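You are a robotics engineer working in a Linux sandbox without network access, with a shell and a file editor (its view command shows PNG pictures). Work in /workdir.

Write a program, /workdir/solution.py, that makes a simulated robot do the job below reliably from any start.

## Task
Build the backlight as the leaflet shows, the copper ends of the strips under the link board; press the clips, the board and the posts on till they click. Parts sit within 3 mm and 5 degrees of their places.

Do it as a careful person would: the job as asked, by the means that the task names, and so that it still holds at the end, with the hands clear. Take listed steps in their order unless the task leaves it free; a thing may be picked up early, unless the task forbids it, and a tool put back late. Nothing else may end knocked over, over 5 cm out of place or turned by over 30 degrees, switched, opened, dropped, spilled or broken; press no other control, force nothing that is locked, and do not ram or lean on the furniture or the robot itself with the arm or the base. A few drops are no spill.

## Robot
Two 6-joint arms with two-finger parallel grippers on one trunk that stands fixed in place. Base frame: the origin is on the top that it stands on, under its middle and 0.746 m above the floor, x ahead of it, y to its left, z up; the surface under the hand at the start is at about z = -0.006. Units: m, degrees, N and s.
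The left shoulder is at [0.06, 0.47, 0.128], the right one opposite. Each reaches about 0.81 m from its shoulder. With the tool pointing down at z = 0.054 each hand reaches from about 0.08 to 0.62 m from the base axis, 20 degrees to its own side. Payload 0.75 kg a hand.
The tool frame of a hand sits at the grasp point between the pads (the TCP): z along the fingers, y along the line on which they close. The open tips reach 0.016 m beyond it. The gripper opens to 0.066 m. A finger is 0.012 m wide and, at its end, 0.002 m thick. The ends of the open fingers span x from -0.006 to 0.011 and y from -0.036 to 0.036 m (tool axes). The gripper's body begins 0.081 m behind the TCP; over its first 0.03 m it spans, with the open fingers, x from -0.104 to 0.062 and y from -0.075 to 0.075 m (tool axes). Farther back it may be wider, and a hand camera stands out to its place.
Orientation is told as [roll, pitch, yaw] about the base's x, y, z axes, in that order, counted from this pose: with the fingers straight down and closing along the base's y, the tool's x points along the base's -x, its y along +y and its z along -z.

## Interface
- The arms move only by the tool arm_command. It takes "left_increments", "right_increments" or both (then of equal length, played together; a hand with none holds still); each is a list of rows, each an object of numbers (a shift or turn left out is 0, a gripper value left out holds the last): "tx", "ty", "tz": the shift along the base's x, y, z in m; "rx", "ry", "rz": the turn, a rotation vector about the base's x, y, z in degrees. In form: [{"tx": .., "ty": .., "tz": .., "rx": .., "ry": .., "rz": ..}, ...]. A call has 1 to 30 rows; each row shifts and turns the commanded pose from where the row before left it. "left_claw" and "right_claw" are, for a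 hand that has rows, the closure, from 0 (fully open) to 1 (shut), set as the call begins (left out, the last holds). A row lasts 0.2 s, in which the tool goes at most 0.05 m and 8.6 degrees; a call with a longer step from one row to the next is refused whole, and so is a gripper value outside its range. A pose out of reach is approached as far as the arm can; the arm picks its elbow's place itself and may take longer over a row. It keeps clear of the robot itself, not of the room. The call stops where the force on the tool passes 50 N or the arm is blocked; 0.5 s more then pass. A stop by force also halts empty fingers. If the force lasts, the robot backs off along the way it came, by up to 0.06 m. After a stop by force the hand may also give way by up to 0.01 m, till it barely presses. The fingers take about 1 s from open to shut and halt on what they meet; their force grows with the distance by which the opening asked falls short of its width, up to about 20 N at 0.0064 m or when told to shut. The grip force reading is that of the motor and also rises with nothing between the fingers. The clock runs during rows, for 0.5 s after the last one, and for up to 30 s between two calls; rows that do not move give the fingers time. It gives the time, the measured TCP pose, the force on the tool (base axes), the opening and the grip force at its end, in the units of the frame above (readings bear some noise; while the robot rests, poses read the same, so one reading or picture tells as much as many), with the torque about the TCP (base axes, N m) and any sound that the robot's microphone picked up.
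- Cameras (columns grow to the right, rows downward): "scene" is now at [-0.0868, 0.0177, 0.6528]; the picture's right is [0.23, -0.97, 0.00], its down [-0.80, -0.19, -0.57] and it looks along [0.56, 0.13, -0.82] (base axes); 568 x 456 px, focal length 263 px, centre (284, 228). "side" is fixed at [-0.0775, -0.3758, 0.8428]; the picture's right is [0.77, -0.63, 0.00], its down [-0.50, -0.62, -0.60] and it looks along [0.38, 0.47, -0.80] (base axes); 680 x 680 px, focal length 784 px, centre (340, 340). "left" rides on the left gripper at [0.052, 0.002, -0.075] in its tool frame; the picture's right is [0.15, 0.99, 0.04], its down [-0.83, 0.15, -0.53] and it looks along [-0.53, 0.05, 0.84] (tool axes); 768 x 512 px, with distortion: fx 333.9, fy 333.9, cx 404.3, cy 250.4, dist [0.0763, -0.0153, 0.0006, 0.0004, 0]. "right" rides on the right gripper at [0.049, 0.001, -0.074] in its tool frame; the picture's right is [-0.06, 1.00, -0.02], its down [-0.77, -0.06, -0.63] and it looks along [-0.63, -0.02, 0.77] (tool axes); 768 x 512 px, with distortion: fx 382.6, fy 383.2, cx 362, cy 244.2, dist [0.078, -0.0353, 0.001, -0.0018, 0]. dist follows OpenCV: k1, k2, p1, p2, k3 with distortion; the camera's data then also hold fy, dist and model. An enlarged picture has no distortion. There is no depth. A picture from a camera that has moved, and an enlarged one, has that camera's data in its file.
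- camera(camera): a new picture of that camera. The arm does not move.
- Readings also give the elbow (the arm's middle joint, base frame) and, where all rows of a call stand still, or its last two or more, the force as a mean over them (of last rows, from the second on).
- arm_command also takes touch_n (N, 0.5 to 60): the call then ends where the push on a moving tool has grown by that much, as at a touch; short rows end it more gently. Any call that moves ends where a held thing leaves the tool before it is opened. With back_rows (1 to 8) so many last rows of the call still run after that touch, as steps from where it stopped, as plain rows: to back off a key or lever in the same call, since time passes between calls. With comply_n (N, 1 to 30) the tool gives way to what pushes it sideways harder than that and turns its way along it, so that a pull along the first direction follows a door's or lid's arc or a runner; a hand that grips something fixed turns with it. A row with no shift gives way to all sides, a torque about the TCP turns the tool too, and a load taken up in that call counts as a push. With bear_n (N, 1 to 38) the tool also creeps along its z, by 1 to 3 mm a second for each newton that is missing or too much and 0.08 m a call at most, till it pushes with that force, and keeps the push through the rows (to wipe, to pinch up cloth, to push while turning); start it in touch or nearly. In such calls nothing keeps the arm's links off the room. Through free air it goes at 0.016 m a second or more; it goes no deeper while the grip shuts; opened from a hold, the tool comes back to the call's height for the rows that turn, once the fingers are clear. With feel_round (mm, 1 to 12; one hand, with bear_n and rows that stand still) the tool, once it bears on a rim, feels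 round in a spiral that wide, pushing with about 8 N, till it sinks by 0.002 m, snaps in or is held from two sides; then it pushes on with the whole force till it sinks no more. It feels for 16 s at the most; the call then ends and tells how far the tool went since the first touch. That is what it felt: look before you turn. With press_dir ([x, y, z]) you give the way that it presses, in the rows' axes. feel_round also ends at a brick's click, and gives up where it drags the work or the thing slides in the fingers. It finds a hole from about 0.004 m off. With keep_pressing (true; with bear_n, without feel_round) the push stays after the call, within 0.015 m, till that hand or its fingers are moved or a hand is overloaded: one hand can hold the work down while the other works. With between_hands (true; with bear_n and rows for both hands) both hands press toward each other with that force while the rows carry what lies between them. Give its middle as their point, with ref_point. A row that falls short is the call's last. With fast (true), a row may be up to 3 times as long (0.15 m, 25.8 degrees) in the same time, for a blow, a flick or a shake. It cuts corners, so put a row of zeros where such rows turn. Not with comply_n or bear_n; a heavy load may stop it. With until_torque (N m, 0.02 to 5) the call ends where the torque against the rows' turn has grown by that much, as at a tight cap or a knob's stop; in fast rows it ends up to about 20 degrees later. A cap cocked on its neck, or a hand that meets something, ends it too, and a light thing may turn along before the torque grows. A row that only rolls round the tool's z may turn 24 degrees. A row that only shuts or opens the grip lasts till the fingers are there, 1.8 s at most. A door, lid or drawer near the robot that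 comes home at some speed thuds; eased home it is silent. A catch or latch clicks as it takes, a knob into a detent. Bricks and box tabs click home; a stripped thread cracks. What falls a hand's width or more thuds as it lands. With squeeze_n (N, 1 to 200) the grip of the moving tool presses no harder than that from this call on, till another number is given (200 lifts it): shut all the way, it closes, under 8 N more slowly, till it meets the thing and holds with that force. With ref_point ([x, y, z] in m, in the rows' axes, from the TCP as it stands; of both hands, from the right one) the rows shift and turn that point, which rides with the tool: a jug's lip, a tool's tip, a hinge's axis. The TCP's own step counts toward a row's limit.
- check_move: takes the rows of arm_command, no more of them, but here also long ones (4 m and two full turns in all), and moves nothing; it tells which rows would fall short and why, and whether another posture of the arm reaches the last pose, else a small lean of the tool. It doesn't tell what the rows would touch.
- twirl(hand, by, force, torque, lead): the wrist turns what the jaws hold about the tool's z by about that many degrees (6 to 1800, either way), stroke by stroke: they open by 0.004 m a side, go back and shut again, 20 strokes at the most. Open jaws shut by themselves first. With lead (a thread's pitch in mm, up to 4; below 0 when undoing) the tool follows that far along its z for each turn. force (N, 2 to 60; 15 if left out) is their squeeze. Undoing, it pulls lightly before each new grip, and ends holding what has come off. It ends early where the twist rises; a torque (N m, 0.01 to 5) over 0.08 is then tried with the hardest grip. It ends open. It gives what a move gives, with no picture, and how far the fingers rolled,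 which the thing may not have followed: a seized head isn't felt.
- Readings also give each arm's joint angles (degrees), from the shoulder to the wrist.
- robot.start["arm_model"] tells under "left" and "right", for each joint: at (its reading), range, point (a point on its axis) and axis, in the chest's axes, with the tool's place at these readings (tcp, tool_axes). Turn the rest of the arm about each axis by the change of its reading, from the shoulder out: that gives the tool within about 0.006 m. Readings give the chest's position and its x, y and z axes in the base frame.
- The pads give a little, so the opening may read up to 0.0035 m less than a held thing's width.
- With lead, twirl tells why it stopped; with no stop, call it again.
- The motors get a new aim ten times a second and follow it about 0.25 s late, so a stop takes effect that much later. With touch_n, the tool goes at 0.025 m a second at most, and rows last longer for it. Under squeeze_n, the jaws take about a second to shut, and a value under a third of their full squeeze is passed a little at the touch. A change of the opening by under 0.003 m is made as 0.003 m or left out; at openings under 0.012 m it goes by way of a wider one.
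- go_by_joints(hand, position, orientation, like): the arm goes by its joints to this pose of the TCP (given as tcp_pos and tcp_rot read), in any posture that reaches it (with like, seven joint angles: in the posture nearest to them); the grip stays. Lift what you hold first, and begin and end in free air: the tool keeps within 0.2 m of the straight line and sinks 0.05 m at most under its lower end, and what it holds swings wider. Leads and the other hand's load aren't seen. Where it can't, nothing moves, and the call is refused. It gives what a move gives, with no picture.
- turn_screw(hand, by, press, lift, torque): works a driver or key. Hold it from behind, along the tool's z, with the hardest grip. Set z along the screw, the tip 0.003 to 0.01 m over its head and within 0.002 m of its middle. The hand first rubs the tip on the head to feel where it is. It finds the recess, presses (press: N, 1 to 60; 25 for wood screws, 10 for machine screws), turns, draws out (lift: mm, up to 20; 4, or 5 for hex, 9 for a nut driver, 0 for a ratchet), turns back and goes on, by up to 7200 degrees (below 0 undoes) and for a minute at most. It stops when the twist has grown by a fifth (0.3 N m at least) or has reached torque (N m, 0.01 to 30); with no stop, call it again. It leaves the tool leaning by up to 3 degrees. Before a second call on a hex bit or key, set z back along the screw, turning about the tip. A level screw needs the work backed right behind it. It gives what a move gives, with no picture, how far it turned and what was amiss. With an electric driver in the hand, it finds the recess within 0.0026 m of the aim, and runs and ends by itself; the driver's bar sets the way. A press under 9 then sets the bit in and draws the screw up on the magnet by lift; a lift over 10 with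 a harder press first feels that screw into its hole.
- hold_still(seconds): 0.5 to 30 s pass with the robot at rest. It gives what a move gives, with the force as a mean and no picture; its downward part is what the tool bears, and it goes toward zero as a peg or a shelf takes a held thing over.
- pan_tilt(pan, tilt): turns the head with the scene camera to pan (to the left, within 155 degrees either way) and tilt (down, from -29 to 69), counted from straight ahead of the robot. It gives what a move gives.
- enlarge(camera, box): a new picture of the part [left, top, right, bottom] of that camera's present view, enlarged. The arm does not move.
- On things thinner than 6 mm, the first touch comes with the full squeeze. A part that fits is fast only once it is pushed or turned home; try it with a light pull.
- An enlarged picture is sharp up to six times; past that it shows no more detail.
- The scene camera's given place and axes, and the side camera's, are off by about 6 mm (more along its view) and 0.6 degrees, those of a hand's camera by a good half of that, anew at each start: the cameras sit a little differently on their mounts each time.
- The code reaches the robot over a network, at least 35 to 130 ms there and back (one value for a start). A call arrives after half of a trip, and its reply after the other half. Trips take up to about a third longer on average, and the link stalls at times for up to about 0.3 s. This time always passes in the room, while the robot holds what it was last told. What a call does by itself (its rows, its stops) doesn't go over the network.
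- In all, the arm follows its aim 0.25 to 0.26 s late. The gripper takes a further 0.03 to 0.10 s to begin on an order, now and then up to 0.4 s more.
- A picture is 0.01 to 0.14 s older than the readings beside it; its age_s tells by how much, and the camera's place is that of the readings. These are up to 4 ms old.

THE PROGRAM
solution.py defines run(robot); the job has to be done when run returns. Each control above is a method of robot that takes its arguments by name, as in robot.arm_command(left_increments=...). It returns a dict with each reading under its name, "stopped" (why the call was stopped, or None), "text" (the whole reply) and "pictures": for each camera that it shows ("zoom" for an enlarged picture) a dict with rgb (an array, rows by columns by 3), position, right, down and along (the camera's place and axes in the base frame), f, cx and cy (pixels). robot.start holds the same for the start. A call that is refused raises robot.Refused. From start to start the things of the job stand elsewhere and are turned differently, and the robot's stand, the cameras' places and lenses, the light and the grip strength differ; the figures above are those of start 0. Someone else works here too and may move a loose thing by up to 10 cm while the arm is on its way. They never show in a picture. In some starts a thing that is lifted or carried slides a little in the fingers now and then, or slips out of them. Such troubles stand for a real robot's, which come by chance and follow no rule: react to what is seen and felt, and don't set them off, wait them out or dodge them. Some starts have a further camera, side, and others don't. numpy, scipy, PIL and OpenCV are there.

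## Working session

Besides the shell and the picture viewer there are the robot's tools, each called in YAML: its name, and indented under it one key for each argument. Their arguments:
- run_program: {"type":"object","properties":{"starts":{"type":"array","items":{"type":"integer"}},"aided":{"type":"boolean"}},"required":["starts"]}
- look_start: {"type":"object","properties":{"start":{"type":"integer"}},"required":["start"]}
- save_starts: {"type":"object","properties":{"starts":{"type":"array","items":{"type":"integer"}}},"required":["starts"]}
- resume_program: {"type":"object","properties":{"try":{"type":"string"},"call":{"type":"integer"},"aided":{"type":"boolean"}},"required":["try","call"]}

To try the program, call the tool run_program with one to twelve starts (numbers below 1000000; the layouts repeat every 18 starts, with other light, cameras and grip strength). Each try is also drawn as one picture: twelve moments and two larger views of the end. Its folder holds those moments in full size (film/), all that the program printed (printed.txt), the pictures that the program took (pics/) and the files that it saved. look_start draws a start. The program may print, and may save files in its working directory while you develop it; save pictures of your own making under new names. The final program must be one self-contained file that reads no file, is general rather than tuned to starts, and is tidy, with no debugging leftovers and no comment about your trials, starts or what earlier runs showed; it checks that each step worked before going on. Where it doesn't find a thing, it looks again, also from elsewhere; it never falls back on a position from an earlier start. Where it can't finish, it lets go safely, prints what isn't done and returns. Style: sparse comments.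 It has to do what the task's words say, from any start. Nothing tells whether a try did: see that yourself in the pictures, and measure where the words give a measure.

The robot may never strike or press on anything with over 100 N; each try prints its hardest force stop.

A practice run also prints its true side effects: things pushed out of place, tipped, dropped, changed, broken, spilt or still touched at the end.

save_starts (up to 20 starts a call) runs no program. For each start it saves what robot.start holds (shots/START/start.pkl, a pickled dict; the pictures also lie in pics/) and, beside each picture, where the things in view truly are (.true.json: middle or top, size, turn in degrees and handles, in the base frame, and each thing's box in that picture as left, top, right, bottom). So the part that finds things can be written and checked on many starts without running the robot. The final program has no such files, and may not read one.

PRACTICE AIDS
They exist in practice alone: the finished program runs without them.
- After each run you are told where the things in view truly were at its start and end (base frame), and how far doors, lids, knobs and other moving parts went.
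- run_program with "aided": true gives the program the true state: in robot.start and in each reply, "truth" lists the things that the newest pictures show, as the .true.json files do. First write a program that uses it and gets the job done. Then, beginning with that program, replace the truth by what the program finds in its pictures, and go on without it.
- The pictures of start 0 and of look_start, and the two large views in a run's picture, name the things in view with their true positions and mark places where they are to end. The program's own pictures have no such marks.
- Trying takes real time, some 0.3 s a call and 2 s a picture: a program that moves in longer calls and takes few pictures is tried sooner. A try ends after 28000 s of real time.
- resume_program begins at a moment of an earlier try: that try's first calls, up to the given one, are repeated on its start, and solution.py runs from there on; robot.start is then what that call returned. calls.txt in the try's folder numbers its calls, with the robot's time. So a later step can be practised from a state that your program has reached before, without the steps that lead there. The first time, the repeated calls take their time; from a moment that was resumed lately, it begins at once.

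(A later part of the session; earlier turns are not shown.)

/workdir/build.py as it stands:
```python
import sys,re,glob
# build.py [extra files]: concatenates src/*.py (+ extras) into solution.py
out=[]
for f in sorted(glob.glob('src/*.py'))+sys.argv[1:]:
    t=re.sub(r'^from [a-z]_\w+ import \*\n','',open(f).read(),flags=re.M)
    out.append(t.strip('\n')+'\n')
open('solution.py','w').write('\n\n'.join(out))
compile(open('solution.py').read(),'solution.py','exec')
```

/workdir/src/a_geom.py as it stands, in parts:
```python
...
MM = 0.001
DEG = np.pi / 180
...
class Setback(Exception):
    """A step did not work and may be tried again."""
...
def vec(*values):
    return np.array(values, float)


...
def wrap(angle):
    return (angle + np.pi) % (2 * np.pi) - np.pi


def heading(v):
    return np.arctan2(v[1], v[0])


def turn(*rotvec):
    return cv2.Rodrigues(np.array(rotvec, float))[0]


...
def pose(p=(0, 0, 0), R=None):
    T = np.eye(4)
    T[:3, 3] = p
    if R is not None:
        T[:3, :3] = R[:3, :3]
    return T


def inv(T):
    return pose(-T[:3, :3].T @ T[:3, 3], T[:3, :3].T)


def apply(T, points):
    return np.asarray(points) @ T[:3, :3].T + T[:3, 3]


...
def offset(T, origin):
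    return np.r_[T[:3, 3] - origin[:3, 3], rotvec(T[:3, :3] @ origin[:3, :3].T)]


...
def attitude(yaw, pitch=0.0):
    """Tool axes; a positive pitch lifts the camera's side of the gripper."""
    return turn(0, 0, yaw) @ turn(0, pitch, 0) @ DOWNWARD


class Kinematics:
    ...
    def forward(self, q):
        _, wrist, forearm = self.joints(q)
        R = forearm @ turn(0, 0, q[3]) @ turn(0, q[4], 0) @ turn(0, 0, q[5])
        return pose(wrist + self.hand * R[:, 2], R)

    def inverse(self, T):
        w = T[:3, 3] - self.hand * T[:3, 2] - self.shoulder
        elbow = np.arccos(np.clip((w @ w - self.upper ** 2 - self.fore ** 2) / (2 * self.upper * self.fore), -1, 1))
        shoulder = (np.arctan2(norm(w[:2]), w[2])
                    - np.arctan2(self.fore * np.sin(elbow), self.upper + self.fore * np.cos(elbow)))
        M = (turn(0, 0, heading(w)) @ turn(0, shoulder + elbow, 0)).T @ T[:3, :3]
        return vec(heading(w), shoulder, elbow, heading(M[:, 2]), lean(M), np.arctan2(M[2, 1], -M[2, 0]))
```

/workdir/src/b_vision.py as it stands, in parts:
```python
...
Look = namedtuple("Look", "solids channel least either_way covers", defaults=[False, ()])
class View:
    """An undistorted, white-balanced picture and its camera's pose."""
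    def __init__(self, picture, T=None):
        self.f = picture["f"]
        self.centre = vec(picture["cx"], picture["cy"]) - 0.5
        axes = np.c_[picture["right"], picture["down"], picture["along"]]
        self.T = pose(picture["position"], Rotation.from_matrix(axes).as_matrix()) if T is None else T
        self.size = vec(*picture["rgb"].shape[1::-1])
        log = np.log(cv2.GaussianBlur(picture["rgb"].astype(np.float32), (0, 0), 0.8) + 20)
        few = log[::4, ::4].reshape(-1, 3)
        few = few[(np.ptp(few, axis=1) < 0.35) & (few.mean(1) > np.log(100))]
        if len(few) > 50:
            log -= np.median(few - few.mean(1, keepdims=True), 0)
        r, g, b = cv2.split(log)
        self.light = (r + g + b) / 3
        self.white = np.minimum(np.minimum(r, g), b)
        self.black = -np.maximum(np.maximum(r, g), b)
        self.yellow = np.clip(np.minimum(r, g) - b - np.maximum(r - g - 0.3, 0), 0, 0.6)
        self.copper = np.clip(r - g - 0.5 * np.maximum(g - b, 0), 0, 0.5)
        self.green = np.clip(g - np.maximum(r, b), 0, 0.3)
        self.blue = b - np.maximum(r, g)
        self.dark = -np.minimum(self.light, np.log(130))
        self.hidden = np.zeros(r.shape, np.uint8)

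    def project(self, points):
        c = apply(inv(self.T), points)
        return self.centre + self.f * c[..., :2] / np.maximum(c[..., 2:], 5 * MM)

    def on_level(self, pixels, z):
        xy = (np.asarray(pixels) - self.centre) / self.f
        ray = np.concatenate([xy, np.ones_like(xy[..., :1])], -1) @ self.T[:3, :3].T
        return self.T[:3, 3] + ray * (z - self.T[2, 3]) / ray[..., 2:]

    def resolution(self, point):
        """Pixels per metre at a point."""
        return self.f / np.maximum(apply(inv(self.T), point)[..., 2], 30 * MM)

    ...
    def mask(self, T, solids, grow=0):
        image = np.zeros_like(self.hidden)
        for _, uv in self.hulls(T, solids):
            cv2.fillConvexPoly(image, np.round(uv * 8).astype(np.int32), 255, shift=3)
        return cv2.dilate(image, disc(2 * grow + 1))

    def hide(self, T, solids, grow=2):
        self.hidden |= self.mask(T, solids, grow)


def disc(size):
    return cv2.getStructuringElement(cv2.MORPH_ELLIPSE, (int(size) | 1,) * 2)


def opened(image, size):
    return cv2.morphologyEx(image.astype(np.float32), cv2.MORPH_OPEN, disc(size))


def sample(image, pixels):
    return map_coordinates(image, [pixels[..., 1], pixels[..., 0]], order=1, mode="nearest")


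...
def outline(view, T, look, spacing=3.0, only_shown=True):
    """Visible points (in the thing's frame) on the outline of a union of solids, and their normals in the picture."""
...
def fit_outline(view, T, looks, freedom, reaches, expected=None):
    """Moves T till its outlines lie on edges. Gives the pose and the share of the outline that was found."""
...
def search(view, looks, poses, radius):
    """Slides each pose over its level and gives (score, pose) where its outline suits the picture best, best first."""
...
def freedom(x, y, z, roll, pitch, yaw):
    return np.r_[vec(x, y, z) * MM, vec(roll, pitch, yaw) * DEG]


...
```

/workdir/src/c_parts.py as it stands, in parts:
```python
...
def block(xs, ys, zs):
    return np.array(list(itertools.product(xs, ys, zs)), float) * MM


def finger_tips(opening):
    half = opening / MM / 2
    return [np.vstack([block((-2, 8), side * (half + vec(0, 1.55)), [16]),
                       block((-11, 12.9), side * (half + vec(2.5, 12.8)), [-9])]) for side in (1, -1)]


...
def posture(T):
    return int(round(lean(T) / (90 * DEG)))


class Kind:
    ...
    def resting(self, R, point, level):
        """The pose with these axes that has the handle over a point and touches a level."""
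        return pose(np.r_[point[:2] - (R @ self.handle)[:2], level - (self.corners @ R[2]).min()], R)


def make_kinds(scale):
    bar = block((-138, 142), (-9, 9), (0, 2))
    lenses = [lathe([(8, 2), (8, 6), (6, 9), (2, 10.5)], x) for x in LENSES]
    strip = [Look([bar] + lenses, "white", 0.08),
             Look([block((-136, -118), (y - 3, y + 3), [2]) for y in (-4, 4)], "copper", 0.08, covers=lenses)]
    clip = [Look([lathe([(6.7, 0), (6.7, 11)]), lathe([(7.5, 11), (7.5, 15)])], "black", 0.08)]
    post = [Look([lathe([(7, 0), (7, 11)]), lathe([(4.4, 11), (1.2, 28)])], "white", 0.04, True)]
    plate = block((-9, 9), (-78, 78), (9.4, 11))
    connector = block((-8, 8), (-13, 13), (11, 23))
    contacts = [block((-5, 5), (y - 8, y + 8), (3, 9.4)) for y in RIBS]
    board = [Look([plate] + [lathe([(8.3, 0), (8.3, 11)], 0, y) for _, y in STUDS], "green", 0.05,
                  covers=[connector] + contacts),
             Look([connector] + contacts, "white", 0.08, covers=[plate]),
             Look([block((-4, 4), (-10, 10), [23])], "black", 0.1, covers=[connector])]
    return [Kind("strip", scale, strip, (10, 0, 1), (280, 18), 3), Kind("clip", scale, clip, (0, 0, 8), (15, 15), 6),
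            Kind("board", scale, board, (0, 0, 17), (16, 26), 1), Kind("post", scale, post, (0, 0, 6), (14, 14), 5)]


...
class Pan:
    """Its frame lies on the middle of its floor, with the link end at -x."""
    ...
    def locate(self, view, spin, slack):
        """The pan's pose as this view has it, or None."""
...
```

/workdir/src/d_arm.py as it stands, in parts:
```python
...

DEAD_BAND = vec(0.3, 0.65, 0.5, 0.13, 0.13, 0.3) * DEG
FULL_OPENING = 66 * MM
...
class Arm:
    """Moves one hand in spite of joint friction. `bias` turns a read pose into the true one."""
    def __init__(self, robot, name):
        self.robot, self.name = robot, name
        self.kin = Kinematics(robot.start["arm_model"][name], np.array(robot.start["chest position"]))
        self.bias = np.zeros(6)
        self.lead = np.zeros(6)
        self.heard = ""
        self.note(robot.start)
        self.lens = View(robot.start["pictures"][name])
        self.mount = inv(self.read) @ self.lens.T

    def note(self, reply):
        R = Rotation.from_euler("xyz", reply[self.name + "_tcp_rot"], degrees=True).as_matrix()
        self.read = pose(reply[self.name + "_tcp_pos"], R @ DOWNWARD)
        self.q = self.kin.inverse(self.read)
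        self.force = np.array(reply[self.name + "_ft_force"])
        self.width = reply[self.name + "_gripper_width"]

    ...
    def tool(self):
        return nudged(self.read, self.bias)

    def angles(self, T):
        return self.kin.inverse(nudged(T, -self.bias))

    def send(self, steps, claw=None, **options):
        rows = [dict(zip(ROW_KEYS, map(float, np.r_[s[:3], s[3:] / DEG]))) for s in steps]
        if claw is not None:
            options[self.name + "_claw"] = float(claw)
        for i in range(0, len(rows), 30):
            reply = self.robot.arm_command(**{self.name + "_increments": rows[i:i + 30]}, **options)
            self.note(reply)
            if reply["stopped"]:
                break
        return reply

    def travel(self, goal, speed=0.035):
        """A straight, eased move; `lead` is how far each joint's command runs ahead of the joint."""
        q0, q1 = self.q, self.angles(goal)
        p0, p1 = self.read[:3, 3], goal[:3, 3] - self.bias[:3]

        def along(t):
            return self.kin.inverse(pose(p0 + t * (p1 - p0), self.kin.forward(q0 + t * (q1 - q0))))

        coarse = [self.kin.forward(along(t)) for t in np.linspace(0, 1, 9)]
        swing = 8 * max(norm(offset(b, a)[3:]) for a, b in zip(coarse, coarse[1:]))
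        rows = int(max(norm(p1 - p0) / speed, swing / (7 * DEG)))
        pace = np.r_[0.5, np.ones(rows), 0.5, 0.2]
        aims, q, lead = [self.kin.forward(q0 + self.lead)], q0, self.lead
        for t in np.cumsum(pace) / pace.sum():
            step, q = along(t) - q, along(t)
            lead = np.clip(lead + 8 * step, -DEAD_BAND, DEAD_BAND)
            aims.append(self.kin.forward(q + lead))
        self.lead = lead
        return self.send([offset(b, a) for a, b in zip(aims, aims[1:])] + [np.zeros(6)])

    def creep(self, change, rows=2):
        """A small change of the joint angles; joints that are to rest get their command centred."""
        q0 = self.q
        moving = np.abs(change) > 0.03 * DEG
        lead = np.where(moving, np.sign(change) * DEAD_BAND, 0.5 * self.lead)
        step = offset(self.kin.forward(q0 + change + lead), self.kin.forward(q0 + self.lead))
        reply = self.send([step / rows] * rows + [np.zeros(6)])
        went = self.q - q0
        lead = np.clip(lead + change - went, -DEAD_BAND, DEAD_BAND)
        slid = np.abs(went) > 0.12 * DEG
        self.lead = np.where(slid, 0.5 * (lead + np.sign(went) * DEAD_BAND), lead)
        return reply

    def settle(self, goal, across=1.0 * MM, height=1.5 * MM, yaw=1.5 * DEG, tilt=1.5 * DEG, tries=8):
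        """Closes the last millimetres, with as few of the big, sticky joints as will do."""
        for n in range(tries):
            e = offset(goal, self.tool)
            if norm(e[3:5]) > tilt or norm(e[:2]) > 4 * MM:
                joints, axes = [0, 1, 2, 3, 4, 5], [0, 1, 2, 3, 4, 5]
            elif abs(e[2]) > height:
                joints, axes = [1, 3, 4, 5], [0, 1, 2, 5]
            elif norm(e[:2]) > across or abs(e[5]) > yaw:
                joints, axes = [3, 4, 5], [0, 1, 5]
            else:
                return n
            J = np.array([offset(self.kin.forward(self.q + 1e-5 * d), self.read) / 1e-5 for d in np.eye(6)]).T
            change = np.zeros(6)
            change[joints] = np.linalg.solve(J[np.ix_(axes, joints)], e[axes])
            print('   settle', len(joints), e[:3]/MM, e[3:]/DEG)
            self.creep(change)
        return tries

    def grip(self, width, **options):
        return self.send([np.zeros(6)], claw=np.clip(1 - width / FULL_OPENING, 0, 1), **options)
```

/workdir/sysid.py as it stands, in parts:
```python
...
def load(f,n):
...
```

```bash
cd /workdir && python3 - <<'E'
s=open('src/c_parts.py').read()
s=s.replace('''

def make_kinds''','''
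    def attitudes(self, yaws):
        """The ways it can rest: upright, on a side, upside down."""
        if self.name == "strip":
            return [turn(0, 0, yaw) for yaw in yaws]
        if self.round:
            return [np.eye(3), turn(0, np.pi, 0)][:2 - (self.name == "post")] + [
                turn(0, 0, yaw) @ turn(0, np.pi / 2, 0) for yaw in yaws]
        return [turn(0, 0, yaw) @ turn(0, tip * DEG, 0) for tip in (0, 94, -94, 180) for yaw in yaws]


def make_kinds''')
open('src/c_parts.py','w').write(s)
E
cat > src/e_bench.py <<'E'
from d_arm import *
# ---------------------------------------------------------------- the bench, as the head camera sees it

TABLE = -6 * MM


class Part:
    def __init__(self, kind, T, score=1.0):
        self.kind, self.T, self.score = kind, T, score


def brightest_line(view, image, point, span, slides):
    """Direction and origin of the brightest level line through a point."""
    yaws = np.arange(0, 360, 1.0) * DEG
    ways = np.c_[np.cos(yaws), np.sin(yaws), 0 * yaws]
    steps = slides[:, None] + np.linspace(*span, 40)
    glow = sample(image, view.project(point + ways[:, None, None] * steps[..., None])).mean(2)
    i, j = np.unravel_index(np.argmax(glow + np.roll(glow, 1, 0) + np.roll(glow, -1, 0)), glow.shape)
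    return yaws[i], point + slides[j] * ways[i]


class Bench:
    def __init__(self, robot):
        self.robot = robot
        self.lift = np.zeros(3)
        self.pan = Pan(1.0, pose((0.3, 0.07, TABLE + 3 * MM)))
        self.trays, self.leaflet, self.loose = [], np.zeros((0, 3)), []

    def view(self, centre, half):
        uv = self.wide.project(centre + block((-1, 1), (-1, 1), [0]) / MM * vec(*half, 0))
        box = np.r_[np.maximum(uv.min(0), 0), np.minimum(uv.max(0), self.wide.size)]
        view = View(self.robot.enlarge(camera="scene", box=[int(b) for b in box])["pictures"]["zoom"])
        view.T = pose(view.T[:3, 3] + self.lift, view.T)
        return view

    def in_pan(self, point, margin=0.0):
        return np.all(np.abs(apply(inv(self.pan.T), point)[:2]) < self.pan.shell.max(0)[:2] + margin)

    def level(self, point, kind=None):
        """Height of what a loose thing rests on there."""
        if self.in_pan(point):
            return self.pan.T[2, 3]
        if any(cv2.pointPolygonTest(tray, (point[0] / MM, point[1] / MM), False) > 0 for tray in self.trays):
            return TABLE + (12.5 if kind and kind.name == "strip" else 4) * MM * self.pan.scale
        return TABLE

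    def find_furniture(self, view):
        view.hide(self.pan.T, [self.pan.shell], 4)
        detail = view.resolution(self.pan.T[:3, 3])
        blue = -opened(-opened(view.blue > 0.25, 2), 30 * MM * detail)
        self.trays = []
        for contour in cv2.findContours(blue.astype(np.uint8), cv2.RETR_EXTERNAL, cv2.CHAIN_APPROX_SIMPLE)[0]:
            rim = cv2.minAreaRect(np.float32(view.on_level(contour[:, 0], TABLE + 5 * MM)[:, :2] / MM))
            if min(rim[1]) > 90 and max(rim[1]) < 450 and 100 < rim[0][0] < 600:
                self.trays.append(cv2.boxPoints(rim))
        return blue

    def evidence(self, view, kind, detail):
        if kind.name == "strip":
            return opened(view.copper > 0.2, 2 * MM * detail)
        if kind.name == "board":
            return np.float32(view.green > 0.12)
        image = view.black if kind.name == "clip" else view.white
        above = image - opened(image, 32 * MM * detail)
        return opened((above > 0.18) & (view.blue < 0.2) & (image > -np.log(110)), 5 * MM * detail)

    def guesses(self, view, kind, pixel):
        point = view.on_level(pixel, TABLE + 10 * MM)
        scale, yaws = self.pan.scale, np.arange(0, 360, 15) * DEG
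        if kind.name == "strip":
            point = view.on_level(pixel, TABLE + 14 * MM)
            yaw, point = brightest_line(view, view.white, point, vec(-110, 135) * MM * scale, vec(137) * MM * scale)
            yaws = yaw + np.arange(-2, 2.1, 0.5) * DEG
        elif kind.name == "board":
            green = cv2.blur(view.green, (5, 5))
            yaw, point = brightest_line(view, green, point, vec(-78, 78) * MM * scale, np.arange(0, 80, 3) * MM)
            yaws = yaw + np.arange(-4.5, 5, 1.5) * DEG
        return [kind.resting(R, point, self.level(point, kind)) for R in kind.attitudes(yaws)]

    def find_parts(self, view, kind):
        detail = view.resolution(view.on_level(view.size / 2, TABLE))
        evidence = self.evidence(view, kind, detail)
        parts = []
        for _ in range(kind.count + 8):
            glow = cv2.GaussianBlur(evidence * (view.hidden == 0), (0, 0), 4 * MM * detail)
            _, peak, _, pixel = cv2.minMaxLoc(glow)
            if peak < 0.3:
                break
            score, T = search(view, kind.looks, self.guesses(view, kind, vec(*pixel)), 12 * MM)[0]
            cv2.circle(evidence, pixel, int(10 * MM * detail), 0, -1)
            parts.append(Part(kind, T, score))
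            if score > 0.35:
                view.hide(T, kind.solids, -1 if kind.round else 3)
                evidence[view.mask(T, kind.solids, 3) > 0] = 0
        return parts
E
python3 - <<'E'
s=open('/workdir/src/b_vision.py').read()
s=s.replace("return cv2.dilate(image, disc(2 * grow + 1))","return (cv2.dilate if grow > 0 else cv2.erode)(image, disc(2 * abs(grow) + 1))")
open('/workdir/src/b_vision.py','w').write(s)
E
sed -i '1s/.*/from c_parts import */' src/d_arm.py
cat > dev.py <<'E'
import sys,pickle,time,glob,importlib
sys.path.insert(0,'/workdir/src')
for f in sorted(glob.glob('/workdir/src/*.py')): globals().update({k:v for k,v in vars(importlib.import_module(f.split('/')[-1][:-3])).items() if not k.startswith('__')})
np.set_printoptions(linewidth=200,formatter={'float':lambda x:'%5.1f'%x})
def draw(im,v,T,looks,col=(0,0,255),k=1):
    for l in looks:
        p,n=outline(v,T,l,3/k,False)
        for u in v.project(apply(T,p)):
            x,y=np.round((u+.5)*k-.5).astype(int)
            if 0<=x<im.shape[1] and 0<=y<im.shape[0]: im[y,x]=col
def sheet(ims,cols,out='/workdir/v/a.png',sc=1):
    h=max(i.shape[0] for i in ims);w=max(i.shape[1] for i in ims)
    G=np.zeros(((len(ims)+cols-1)//cols*h,cols*w,3),np.uint8)
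    for k,i in enumerate(ims): G[k//cols*h:k//cols*h+i.shape[0],k%cols*w:k%cols*w+i.shape[1]]=i
    cv2.imwrite(out,cv2.resize(G,None,fx=sc,fy=sc,interpolation=cv2.INTER_AREA))
E
cat > t3.py <<'E'
from dev import *
ims=[]
for s in (1,2,3,7,12,14):
    D=pickle.load(open(f'runs/006_start{s}/log.pkl','rb'))
    B=Bench(None)
    v=View(D['log'][1]['pic'])
    B.pan=Pan(D['truth'][0]['size'][0]/.34,B.pan.T)
    T=B.pan.locate(v,np.pi,freedom(20,20,40,.5,.5,4))
    lift=vec(0,0,TABLE+B.pan.floor-T[2,3]);B.pan.T=pose(T[:3,3]+lift,turn(0,0,heading(T[:,0])))
    def V(i):
        v=View(D['log'][i]['pic']);v.T[:3,3]+=lift;return v
    B.find_furniture(V(0))
    o=[];t0=time.time()
    for i in (2,3):
        v=V(i);im=D['log'][i]['pic']['rgb'][...,::-1].copy()
        v.hide(B.pan.T,[B.pan.shell],3)
        st,cl,bo,po=B.pan.kinds
        for k in (st,bo,cl,po):
            for p in B.find_parts(v,k):
                draw(im,v,p.T,k.looks,(0,0,255) if p.score>.35 else (0,255,255));o.append('%s%d:%.2f'%(k.name[0],posture(p.T),p.score))
        for t in B.trays: cv2.polylines(im,[v.project(np.c_[t*MM,[TABLE+.008]*4]).astype(int)],True,(0,255,0))
        ims.append(im)
    print(s,'%.1fs'%(time.time()-t0),*o)
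sheet(ims[1::2]+ims[0:6:2],3)
E
python3 t3.py
```

```text
1 3.6s s0:-0.05 s0:0.01 s0:0.27 s0:0.02 s0:0.02 s0:-0.06 s0:-0.04 s0:-0.04 s0:0.00 s0:0.03 s0:0.02 c1:0.28 c1:0.21 c1:0.30 c1:0.32 c1:0.33 c1:0.31 c0:0.33 c1:0.28 c1:0.28 c1:0.33 c1:0.30 c1:0.33 c1:0.30 c1:0.48 p1:0.41 p1:0.43 p1:0.48 p1:0.44 p1:0.49 p1:0.52 p1:0.48 p1:0.50 p1:0.55 p1:0.46 p0:0.44 p1:0.48 p1:0.43 b1:0.04 b1:-0.00 b1:0.04 b1:0.04 b1:0.04 b1:0.04 c0:0.78 c0:0.57 c2:0.81 c0:0.83 c0:0.84 c0:0.84 c1:0.39 c1:0.33 c1:0.36 c1:0.32 c1:0.37 c1:0.37 c1:0.38 c1:0.25 p1:0.37 p1:0.40 p1:0.27 p1:0.33 p1:0.28 p1:0.43 p1:0.49 p1:0.44 p1:0.53 p1:0.54 p1:0.28 p1:0.45 p1:0.49
2 3.5s s0:-0.02 s0:-0.01 s0:0.25 s0:-0.00 s0:0.02 s0:0.01 s0:-0.01 s0:0.01 s0:-0.03 s0:-0.03 s0:0.06 b0:0.00 c1:0.35 c0:0.21 c1:0.19 c1:0.29 c0:0.33 c1:0.32 c1:0.19 c1:0.26 c1:0.28 c1:0.28 c1:0.20 c1:0.16 c1:0.13 c1:0.44 p1:0.52 p1:0.35 p1:0.28 p1:0.52 p1:0.48 p1:0.45 p1:0.41 p1:0.49 p1:0.45 p1:0.42 p1:0.46 p1:0.49 p1:0.54 b2:0.05 b2:0.04 b2:0.05 b2:0.05 b2:0.05 b2:0.05 c0:0.81 c1:0.29 c0:0.81 c0:0.81 c0:0.82 c1:0.22 c0:0.82 c1:0.30 c0:0.82 c1:0.32 c1:0.32 c1:0.35 c1:0.29 c0:0.24 p1:0.55 p1:0.38 p1:0.76 p1:0.57 p0:0.81 p1:0.81 p1:0.50 p0:0.81 p0:0.61 p1:0.51 p1:0.52 p1:0.47 p1:0.41
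3 3.7s s0:0.00 s0:-0.02 s0:0.11 s0:-0.05 s0:-0.03 s0:0.00 s0:-0.03 s0:0.02 s0:-0.03 s0:0.01 s0:0.00 c1:0.22 c1:0.21 c1:0.33 c1:0.28 c1:0.30 c1:0.44 c1:0.32 c1:0.29 c1:0.19 c1:0.16 c1:0.16 c1:0.41 c1:0.32 c1:0.12 p1:0.33 p1:0.55 p1:0.43 p1:0.41 p1:0.52 p1:0.50 p1:0.53 p1:0.46 p1:0.42 p1:0.46 p1:0.44 p1:0.42 p1:0.49 b1:0.07 b0:0.07 b0:0.07 b0:0.06 b0:0.06 b1:0.08 b1:0.07 b1:0.08 b0:0.07 c0:0.83 c0:0.84 c0:0.84 c0:0.82 c0:0.84 c0:0.83 c1:0.25 c1:0.33 c1:0.26 c1:0.24 c1:0.12 p1:0.45 p1:0.87 p1:0.38 p1:0.72 p1:0.78 p0:0.84 p1:0.33 p1:0.43 p1:0.39 p1:0.29 p0:0.38 p1:0.35 p1:0.33
7 3.5s s0:-0.05 s0:-0.00 s0:0.02 s0:0.02 s0:-0.01 s0:-0.02 s0:-0.01 s0:0.04 s0:0.00 s0:-0.02 s0:-0.04 c1:0.32 c0:0.38 c0:0.29 c1:0.28 c1:0.30 c1:0.45 c1:0.28 c1:0.25 c1:0.33 c1:0.29 c1:0.25 c1:0.52 c1:0.27 c0:0.42 p1:0.36 p1:0.51 p1:0.46 p1:0.46 p1:0.37 p1:0.44 p1:0.45 p1:0.47 p1:0.45 p1:0.42 p1:0.42 p1:0.46 p1:0.42 b0:0.00 b1:0.06 b1:0.05 b1:0.01 b1:0.05 b0:0.00 b1:0.05 c1:0.39 c0:0.34 c0:0.85 c0:0.85 c0:0.84 c0:0.85 c0:0.85 c1:0.30 c1:0.33 c0:0.85 c1:0.11 c1:0.36 c1:0.20 c1:0.33 p1:0.51 p1:0.41 p1:0.77 p1:0.81 p1:0.79 p0:0.85 p1:0.83 p1:0.50 p1:0.39 p1:0.46 p1:0.48 p1:0.55 p1:0.47
12 2.7s s0:-0.05 s0:-0.01 s0:0.03 s0:0.23 s0:-0.08 s0:0.01 s0:-0.05 s0:-0.04 s0:-0.03 s0:0.00 s0:-0.04 c1:0.21 c1:0.35 c1:0.35 c1:0.30 c2:0.24 c1:0.45 c1:0.15 c1:0.21 c1:0.49 c1:0.27 c1:0.47 c1:0.29 c1:0.14 c1:0.34 p1:0.38 p1:0.48 p1:0.47 p1:0.47 p1:0.46 p1:0.38 p1:0.47 p1:0.40 p1:0.46 p1:0.48 p1:0.51 p1:0.45 p1:0.54 b0:0.00 b0:0.00 b0:0.00 c0:0.83 c0:0.84 c0:0.83 c0:0.83 c0:0.84 c1:0.35 c0:0.84 c1:0.36 c1:0.29 c1:0.36 c1:0.35 c1:0.24 c1:0.38 p1:0.31 p1:0.37 p1:0.29 p1:0.28 p1:0.33 p1:0.83 p1:0.31 p1:0.73 p1:0.35 p0:0.83 p1:0.85 p1:0.43 p1:0.51
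14 3.9s s0:-0.03 s0:0.00 s0:-0.02 s0:0.03 s0:-0.01 s0:-0.02 s0:0.01 s0:-0.01 s0:0.02 s0:-0.01 s0:-0.00 c0:0.35 c1:0.20 c1:0.19 c1:0.28 c1:0.27 c1:0.43 c1:0.26 c1:0.30 c1:0.27 c1:0.23 c1:0.26 c1:0.29 c1:0.29 c1:0.14 p1:0.29 p1:0.46 p1:0.40 p1:0.49 p1:0.46 p1:0.45 p1:0.51 p1:0.53 p1:0.45 p1:0.44 p1:0.48 p1:0.47 p1:0.46 b0:0.06 b0:0.07 b1:0.06 b0:0.07 b0:0.07 b0:0.06 b0:0.07 b0:0.07 b0:0.06 c0:0.84 c1:0.35 c0:0.84 c0:0.84 c0:0.83 c0:0.83 c0:0.84 c1:0.18 c1:0.37 c1:0.34 c1:0.26 c1:0.35 c1:0.24 c1:0.24 p1:0.29 p1:0.39 p1:0.87 p1:0.43 p1:0.85 p1:0.46 p1:0.75 p1:0.79 p1:0.42 p1:0.39 p1:0.41 p1:0.56 p1:0.45
```

View /workdir/v/a.png

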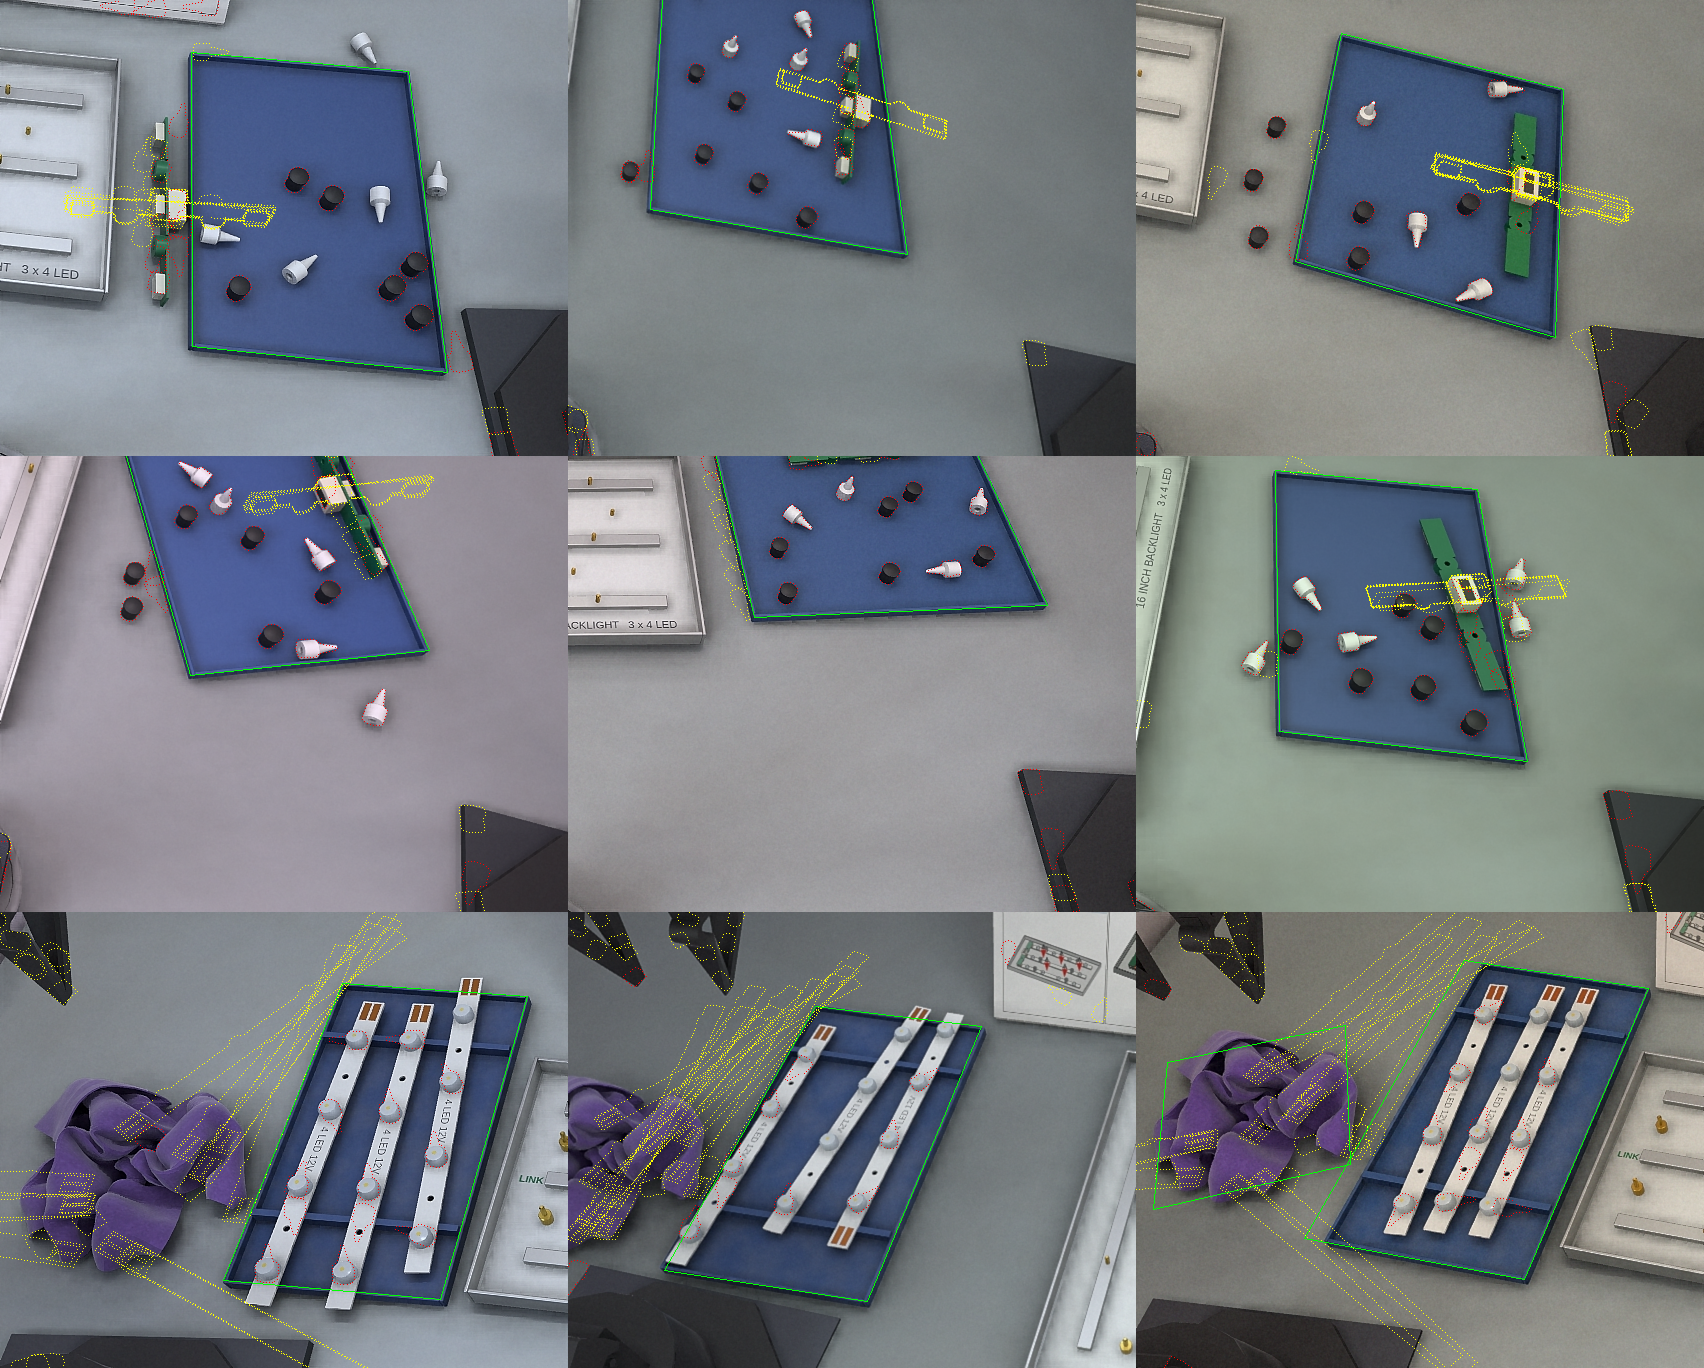

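```bash
cd /workdir && python3 - <<'E'
s=open('src/b_vision.py').read()
s=s.replace("np.clip(r - g - 0.5 * np.maximum(g - b, 0), 0, 0.5)","np.clip(r - np.maximum(g, b) - 0.3 * np.maximum(g - b, 0), 0, 0.4)")
s=s.replace("self.blue = b - np.maximum(r, g)","self.blue = np.minimum(b - g, 2 * (g - r))")
s=s.replace('''        r, g, b = cv2.split(log)
''','''        self.grey = np.median(few) if len(few) else np.log(150)
        r, g, b = cv2.split(log)
''')
open('src/b_vision.py','w').write(s)
s=open('src/e_bench.py').read()
s=s.replace("yaws = yaw + np.arange(-4.5, 5, 1.5) * DEG","yaws = yaw + (90 + np.arange(-4.5, 5, 1.5)) * DEG")
a=s.index('        image = view.black if');b=s.index('    def guesses')
s=s[:a]+'''        image = view.black + view.grey - 0.3 if kind.name == "clip" else view.white - view.grey + 0.1
        above = np.minimum(image, image - opened(image, 32 * MM * detail))
        return 2 * opened(above * (view.blue < 0.2), 5 * MM * detail)

'''+s[b:]
s=s.replace("if score > 0.35:","if score > (0.6 if kind.round else 0.35):").replace("view.blue > 0.25","view.blue > 0.2")
open('src/e_bench.py','w').write(s)
E
sed -i 's/p.score>.35/p.score>(.6 if k.round else .35)/; s/o.append(.%s%d:%.2f.%(k.name\[0\],posture(p.T),p.score))/o.append("%s%d:%d"%(k.name[0],posture(p.T),p.score*100))/' t3.py; python3 t3.py
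```

```text
1 1.5s s0:90 s0:89 s0:90 c1:37 c1:33 c1:34 c1:29 c1:38 c1:50 c1:29 c1:32 c1:32 c1:31 c1:31 c1:21 c1:31 c1:29 b1:52 c0:59 c0:77 c0:80 c0:84 c0:83 c0:83 c0:57 c1:43 c1:38 c1:37 c1:18 c1:35 c1:31 p1:33 p1:68 p1:38 p1:37 p1:74 p1:80 p1:40 p1:61 p1:70 p1:41
2 1.5s s0:90 s0:89 s0:90 b0:6 c1:30 c0:33 c1:35 c1:29 c1:23 c1:43 c0:21 c1:26 c1:27 c0:20 c1:17 c1:30 c1:31 c1:37 p1:41 p1:33 p1:47 p1:41 p1:54 p1:25 p1:40 p1:55 p1:29 p1:36 p1:50 p1:36 p1:38 b1:59 c0:81 c0:82 c0:82 c0:82 c0:81 c0:80 c1:22 c1:24 c1:27 p1:77 p1:81 p0:81 p0:80
3 1.3s s0:90 s0:91 s0:91 c1:43 c1:43 c1:20 c1:34 c1:28 c1:31 c1:34 c1:52 c1:36 c1:28 c1:33 c1:17 c1:18 c1:34 p1:52 p1:35 p1:46 p1:37 b0:80 c0:83 c0:84 c0:81 c0:83 c0:83 c0:83 c1:24 c1:26 c1:31 p1:87 p1:76 p1:79
7 2.8s s0:91 s0:90 s0:89 s0:-7 s0:8 c0:38 c1:37 c1:28 c1:43 c0:27 c1:50 c1:34 c1:30 c1:25 c1:25 c1:25 c1:36 c2:30 c1:21 p1:40 p1:29 p1:37 p1:26 p1:29 p1:38 p1:49 p1:51 p0:28 b1:8 b2:23 b2:26 b1:13 b2:21 b2:6 b2:19 c0:84 c0:85 c0:84 c0:85 c0:83 c1:34 c0:84 c1:39 c1:29 c1:10 c1:40 c0:33 c1:35 p1:78 p1:76 p1:78 p1:81 p1:48
12 1.7s s0:84 s0:83 s0:82 s0:1 c1:35 c1:46 c1:37 c2:24 c2:20 c1:60 c1:44 c1:45 c1:36 c1:33 c1:15 c2:24 c1:34 c1:27 p1:40 p1:43 p1:32 p1:40 p1:42 p1:51 p1:54 p1:52 b0:11 b0:16 b0:17 c0:83 c0:83 c0:82 c0:83 c0:82 c0:83 c1:37 c1:36 p1:82 p1:85
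14 1.4s s0:90 s0:90 s0:90 c0:34 c1:39 c1:17 c1:41 c1:25 c1:28 c1:38 c1:24 c1:30 c1:50 c1:25 c1:18 c1:25 c1:24 p1:52 p1:40 p1:33 p1:35 p1:28 p1:31 p1:46 p1:52 p1:29 b0:66 c0:82 c0:84 c0:84 c0:83 c0:82 c0:84 c1:35 c1:36 p1:76 p1:86 p1:84 p1:78 p1:54
```

```bash
cd /workdir && python3 - <<'E'
s=open('src/d_arm.py').read()
s=s.replace('''        self.mount = inv(self.read) @ self.lens.T
''','''        self.mount = self.camera = inv(self.read) @ self.lens.T
''')
s=s.replace('''            self.note(reply)
            if reply''','''            self.note(reply)
            self.heard += reply["text"]
            if reply''')
a=s.index('    def creep');b=s.index('        went = self.q - q0')
s=s[:a]+'''    def creep(self, change):
        """A small change of the joint angles. The detour of the shoulder's command keeps it from being ignored."""
        q0 = self.q
        lead = np.where(np.abs(change) > 0.03 * DEG, np.sign(change) * DEAD_BAND, 0.5 * self.lead)
        aim = q0 + change + lead
        detour = aim - vec(0, np.copysign(0.55, lead[1]), 0, 0, 0, 0) * DEG
        reply = self.follow([q0 + self.lead, detour, aim, aim, aim])
'''+s[b:]
s=s.replace('DEAD_BAND = vec(0.3, 0.65, 0.5, 0.13, 0.13, 0.3)','DEAD_BAND = vec(0.3, 0.65, 0.5, 0.08, 0.08, 0.2)')
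s=s.replace('''        aims, q, lead = [self.kin.forward(q0 + self.lead)], q0, self.lead''','''        aims, q, lead = [q0 + self.lead], q0, self.lead''')
s=s.replace('aims.append(self.kin.forward(q + lead))','aims.append(q + lead)')
s=s.replace('return self.send([offset(b, a) for a, b in zip(aims, aims[1:])] + [np.zeros(6)])','return self.follow(aims + aims[-1:])')
s=s.replace('''    def travel(''','''    def follow(self, angles, **options):
        aims = [self.kin.forward(q) for q in angles]
        return self.send([offset(b, a) for a, b in zip(aims, aims[1:])], **options)

    def travel(''')
s=s.replace("            print('   settle', len(joints), e[:3]/MM, e[3:]/DEG)\n","").replace("self.creep(change)\n        return tries","self.creep(change * (1.0 if len(joints) > 3 else 0.75))\n        return tries")
s+='''
    def look(self, points=None):
        """A picture from this hand, enlarged round the points if any, with the fingers blanked out."""
        box = np.r_[0, 0, self.lens.size]
        if points is not None:
            self.lens.T = self.tool @ self.camera
            uv = self.lens.project(points)
            low = np.clip(uv.min(0), 0, self.lens.size - 100)
            box = np.r_[low, np.clip(uv.max(0), low + 100, self.lens.size)]
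        view = View(self.robot.enlarge(camera=self.name, box=[int(b) for b in box])["pictures"]["zoom"])
        self.read = view.T @ inv(self.mount)
        self.q = self.kin.inverse(self.read)
        view.T = self.tool @ self.camera
        view.hide(self.tool, fingers(self.width, 0, 80), round(0.5 * MM * view.resolution(self.tool[:3, 3])))
        return view

    def find_own_fingers(self):
        """Corrects the camera's place on the hand; the open fingers must stand against something light."""
        view = self.look(apply(self.tool, block((-25, 25), (-55, 55), [5])))
        view.T = self.camera
        view.hidden = view.mask(np.eye(4), fingers(self.width, 24, 60), 2)
        T, share = fit_outline(view, np.eye(4), [Look(fingers(self.width, 0, 25), "dark", 0.15)],
                               freedom(3, 3, 3, 0.3, 0.3, 0.3), (50, 40, 30, 20, 12, 8, 5, 3, 3))
        if share < 0.6:
            raise Setback(f"the {self.name} camera does not show its fingers clearly")
        self.camera = inv(T) @ self.camera
'''
open('src/d_arm.py','w').write(s)
s=open('src/c_parts.py').read()
a=s.index('def finger_tips');b=s.index('RIBS =')
s=s[:a]+'''def fingers(opening, *heights):
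    """Both fingers between two heights over their tips, in the tool's frame."""
    return [np.vstack([block((-2 - 0.36 * h, 8 + 0.196 * h), side * (opening / MM / 2 + vec(0.1 * h, 1.55 + 0.45 * h)),
                             [16 - h]) for h in heights]) for side in (1, -1)]


'''+s[b:]
open('src/c_parts.py','w').write(s)
E
cat > exp/e6.py <<'E'
import pickle
np.set_printoptions(linewidth=200,formatter={'float':lambda x:'%5.1f'%x})
def run(robot):
    LOG=[]
    init=View.__init__
    def keep(self,p,T=None): init(self,p,T); self.pic=p
    View.__init__=keep
    L=Arm(robot,'left');R=Arm(robot,'right');B=Bench(robot)
    def log(tag,v,A=None): LOG.append(dict(tag=tag,pic=v.pic,T=v.T,read=A and A.read,w=A and A.width,arm=A and A.name,bias=A and A.bias)); return v
    park=lambda A:A.travel(pose([.25,np.sign(A.kin.shoulder[1])*.52,.22],attitude(0)))
    park(L);park(R)
    robot.pan_tilt(pan=0,tilt=58)
    r=robot.camera(camera='scene');truth=r['truth'];B.wide=log('wide',View(r['pictures']['scene']))
    log('all',B.view(vec(.33,.05,0),(.3,.58)))
    for y in(-.235,.4,.07): v=log('tile',B.view(vec(.32,y,0),(.25,.235)))
    T=B.pan.locate(v,np.pi,freedom(20,20,40,.5,.5,4))
    sc=(v.T[2,3]+.003)/(v.T[2,3]-T[2,3]); p=v.T[:3,3]+sc*(T[:3,3]-v.T[:3,3])
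    P=B.pan=Pan(sc,pose(p,turn(0,0,heading(T[:,0]))))
    def sight(A,tag):
        v=A.look();T=P.locate(v,12*DEG,freedom(20,20,20,4,4,4))
        if T is not None: A.bias=offset(P.T@inv(T)@A.tool,A.read);v.T=A.tool@A.camera
        print(tag,A.name[0],T is not None,A.bias[:3]/MM,A.bias[3:]/DEG,A.q/DEG);log(tag if T is not None else 'none',v,A)
    ts=[t for t in truth if 'pan' in t['name']][0]['size'][0]/.34
    yaw=heading(P.T[:,0]); sg=1
    if abs(wrap(yaw+60*DEG))>90*DEG: yaw+=np.pi;sg=-1
    at=lambda z:pose(apply(P.T,vec(-20*sg,33*sg,z)*MM),attitude(yaw))
    L.travel(at(130));L.find_own_fingers();sight(L,'first')
    for mode in range(3):
        L.grip(.016)
        L.travel(at(26));print('settle',L.settle(at(26)));sight(L,'low');r0=L.read;f0=L.force
        if mode==0: r=L.travel(at(10),.005)
        if mode==1: r=L.send([np.zeros(6)]*3,bear_n=3)
        if mode==2: r=L.send([vec(0,0,-.002,0,0,0)]*15,touch_n=8)
        print(' mode',mode,offset(L.read,r0)[:3]/MM,f0,L.force,r['stopped'],r['text'][:200] if mode==1 else '')
        sight(L,'touch')
        tip=apply(L.tool,np.vstack(fingers(L.width,0)))[:,2].min()-P.T[2,3];cam=(L.tool@L.camera)[2,3]-P.T[2,3]
        print(' scale scene %.3f touch %.3f true %.3f'%(sc,sc*(cam-tip)/cam,ts))
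        L.travel(at(60));print(' up err',offset(L.tool,at(60))[:3]/MM)
    P=Pan(ts,P.T)
    for A in(L,R):
        c=P.T[:3,3]*[1,1,0]+[0,0,.13]
        if A is R:
            park(L);c=vec(c[0]-.03,min(c[1],0.0),.13);R.travel(pose(c,attitude(90*DEG)));R.find_own_fingers()
        a=heading(c-A.kin.shoulder)
        for y,p in((0,0),(80,0),(80,35),(80,-45),(-80,0),(-80,35),(-80,-45),(-30,-45),(0,0),(140,0),(140,35),(0,0)):
            Rm=attitude(a+y*DEG,p*DEG);d=(pose(R=Rm)@A.camera)[:3,2]
            G=pose(c-d*[1,1,0]*(.1 if A is L else .03),Rm)
            if A.angles(G)[2]<15*DEG: continue
            A.travel(G);print(' err',offset(A.tool,G)[:3]/MM,offset(A.tool,G)[3:]/DEG,end=' ');print(A.settle(G,across=.4*MM,yaw=.3*DEG),end=' ');sight(A,'tilt%4d%4d'%(y,p))
    pickle.dump(dict(log=LOG,truth=truth),open('log.pkl','wb'))
    print(' '*2500)
E
python3 build.py exp/e6.py
```

```text
(no output)
```

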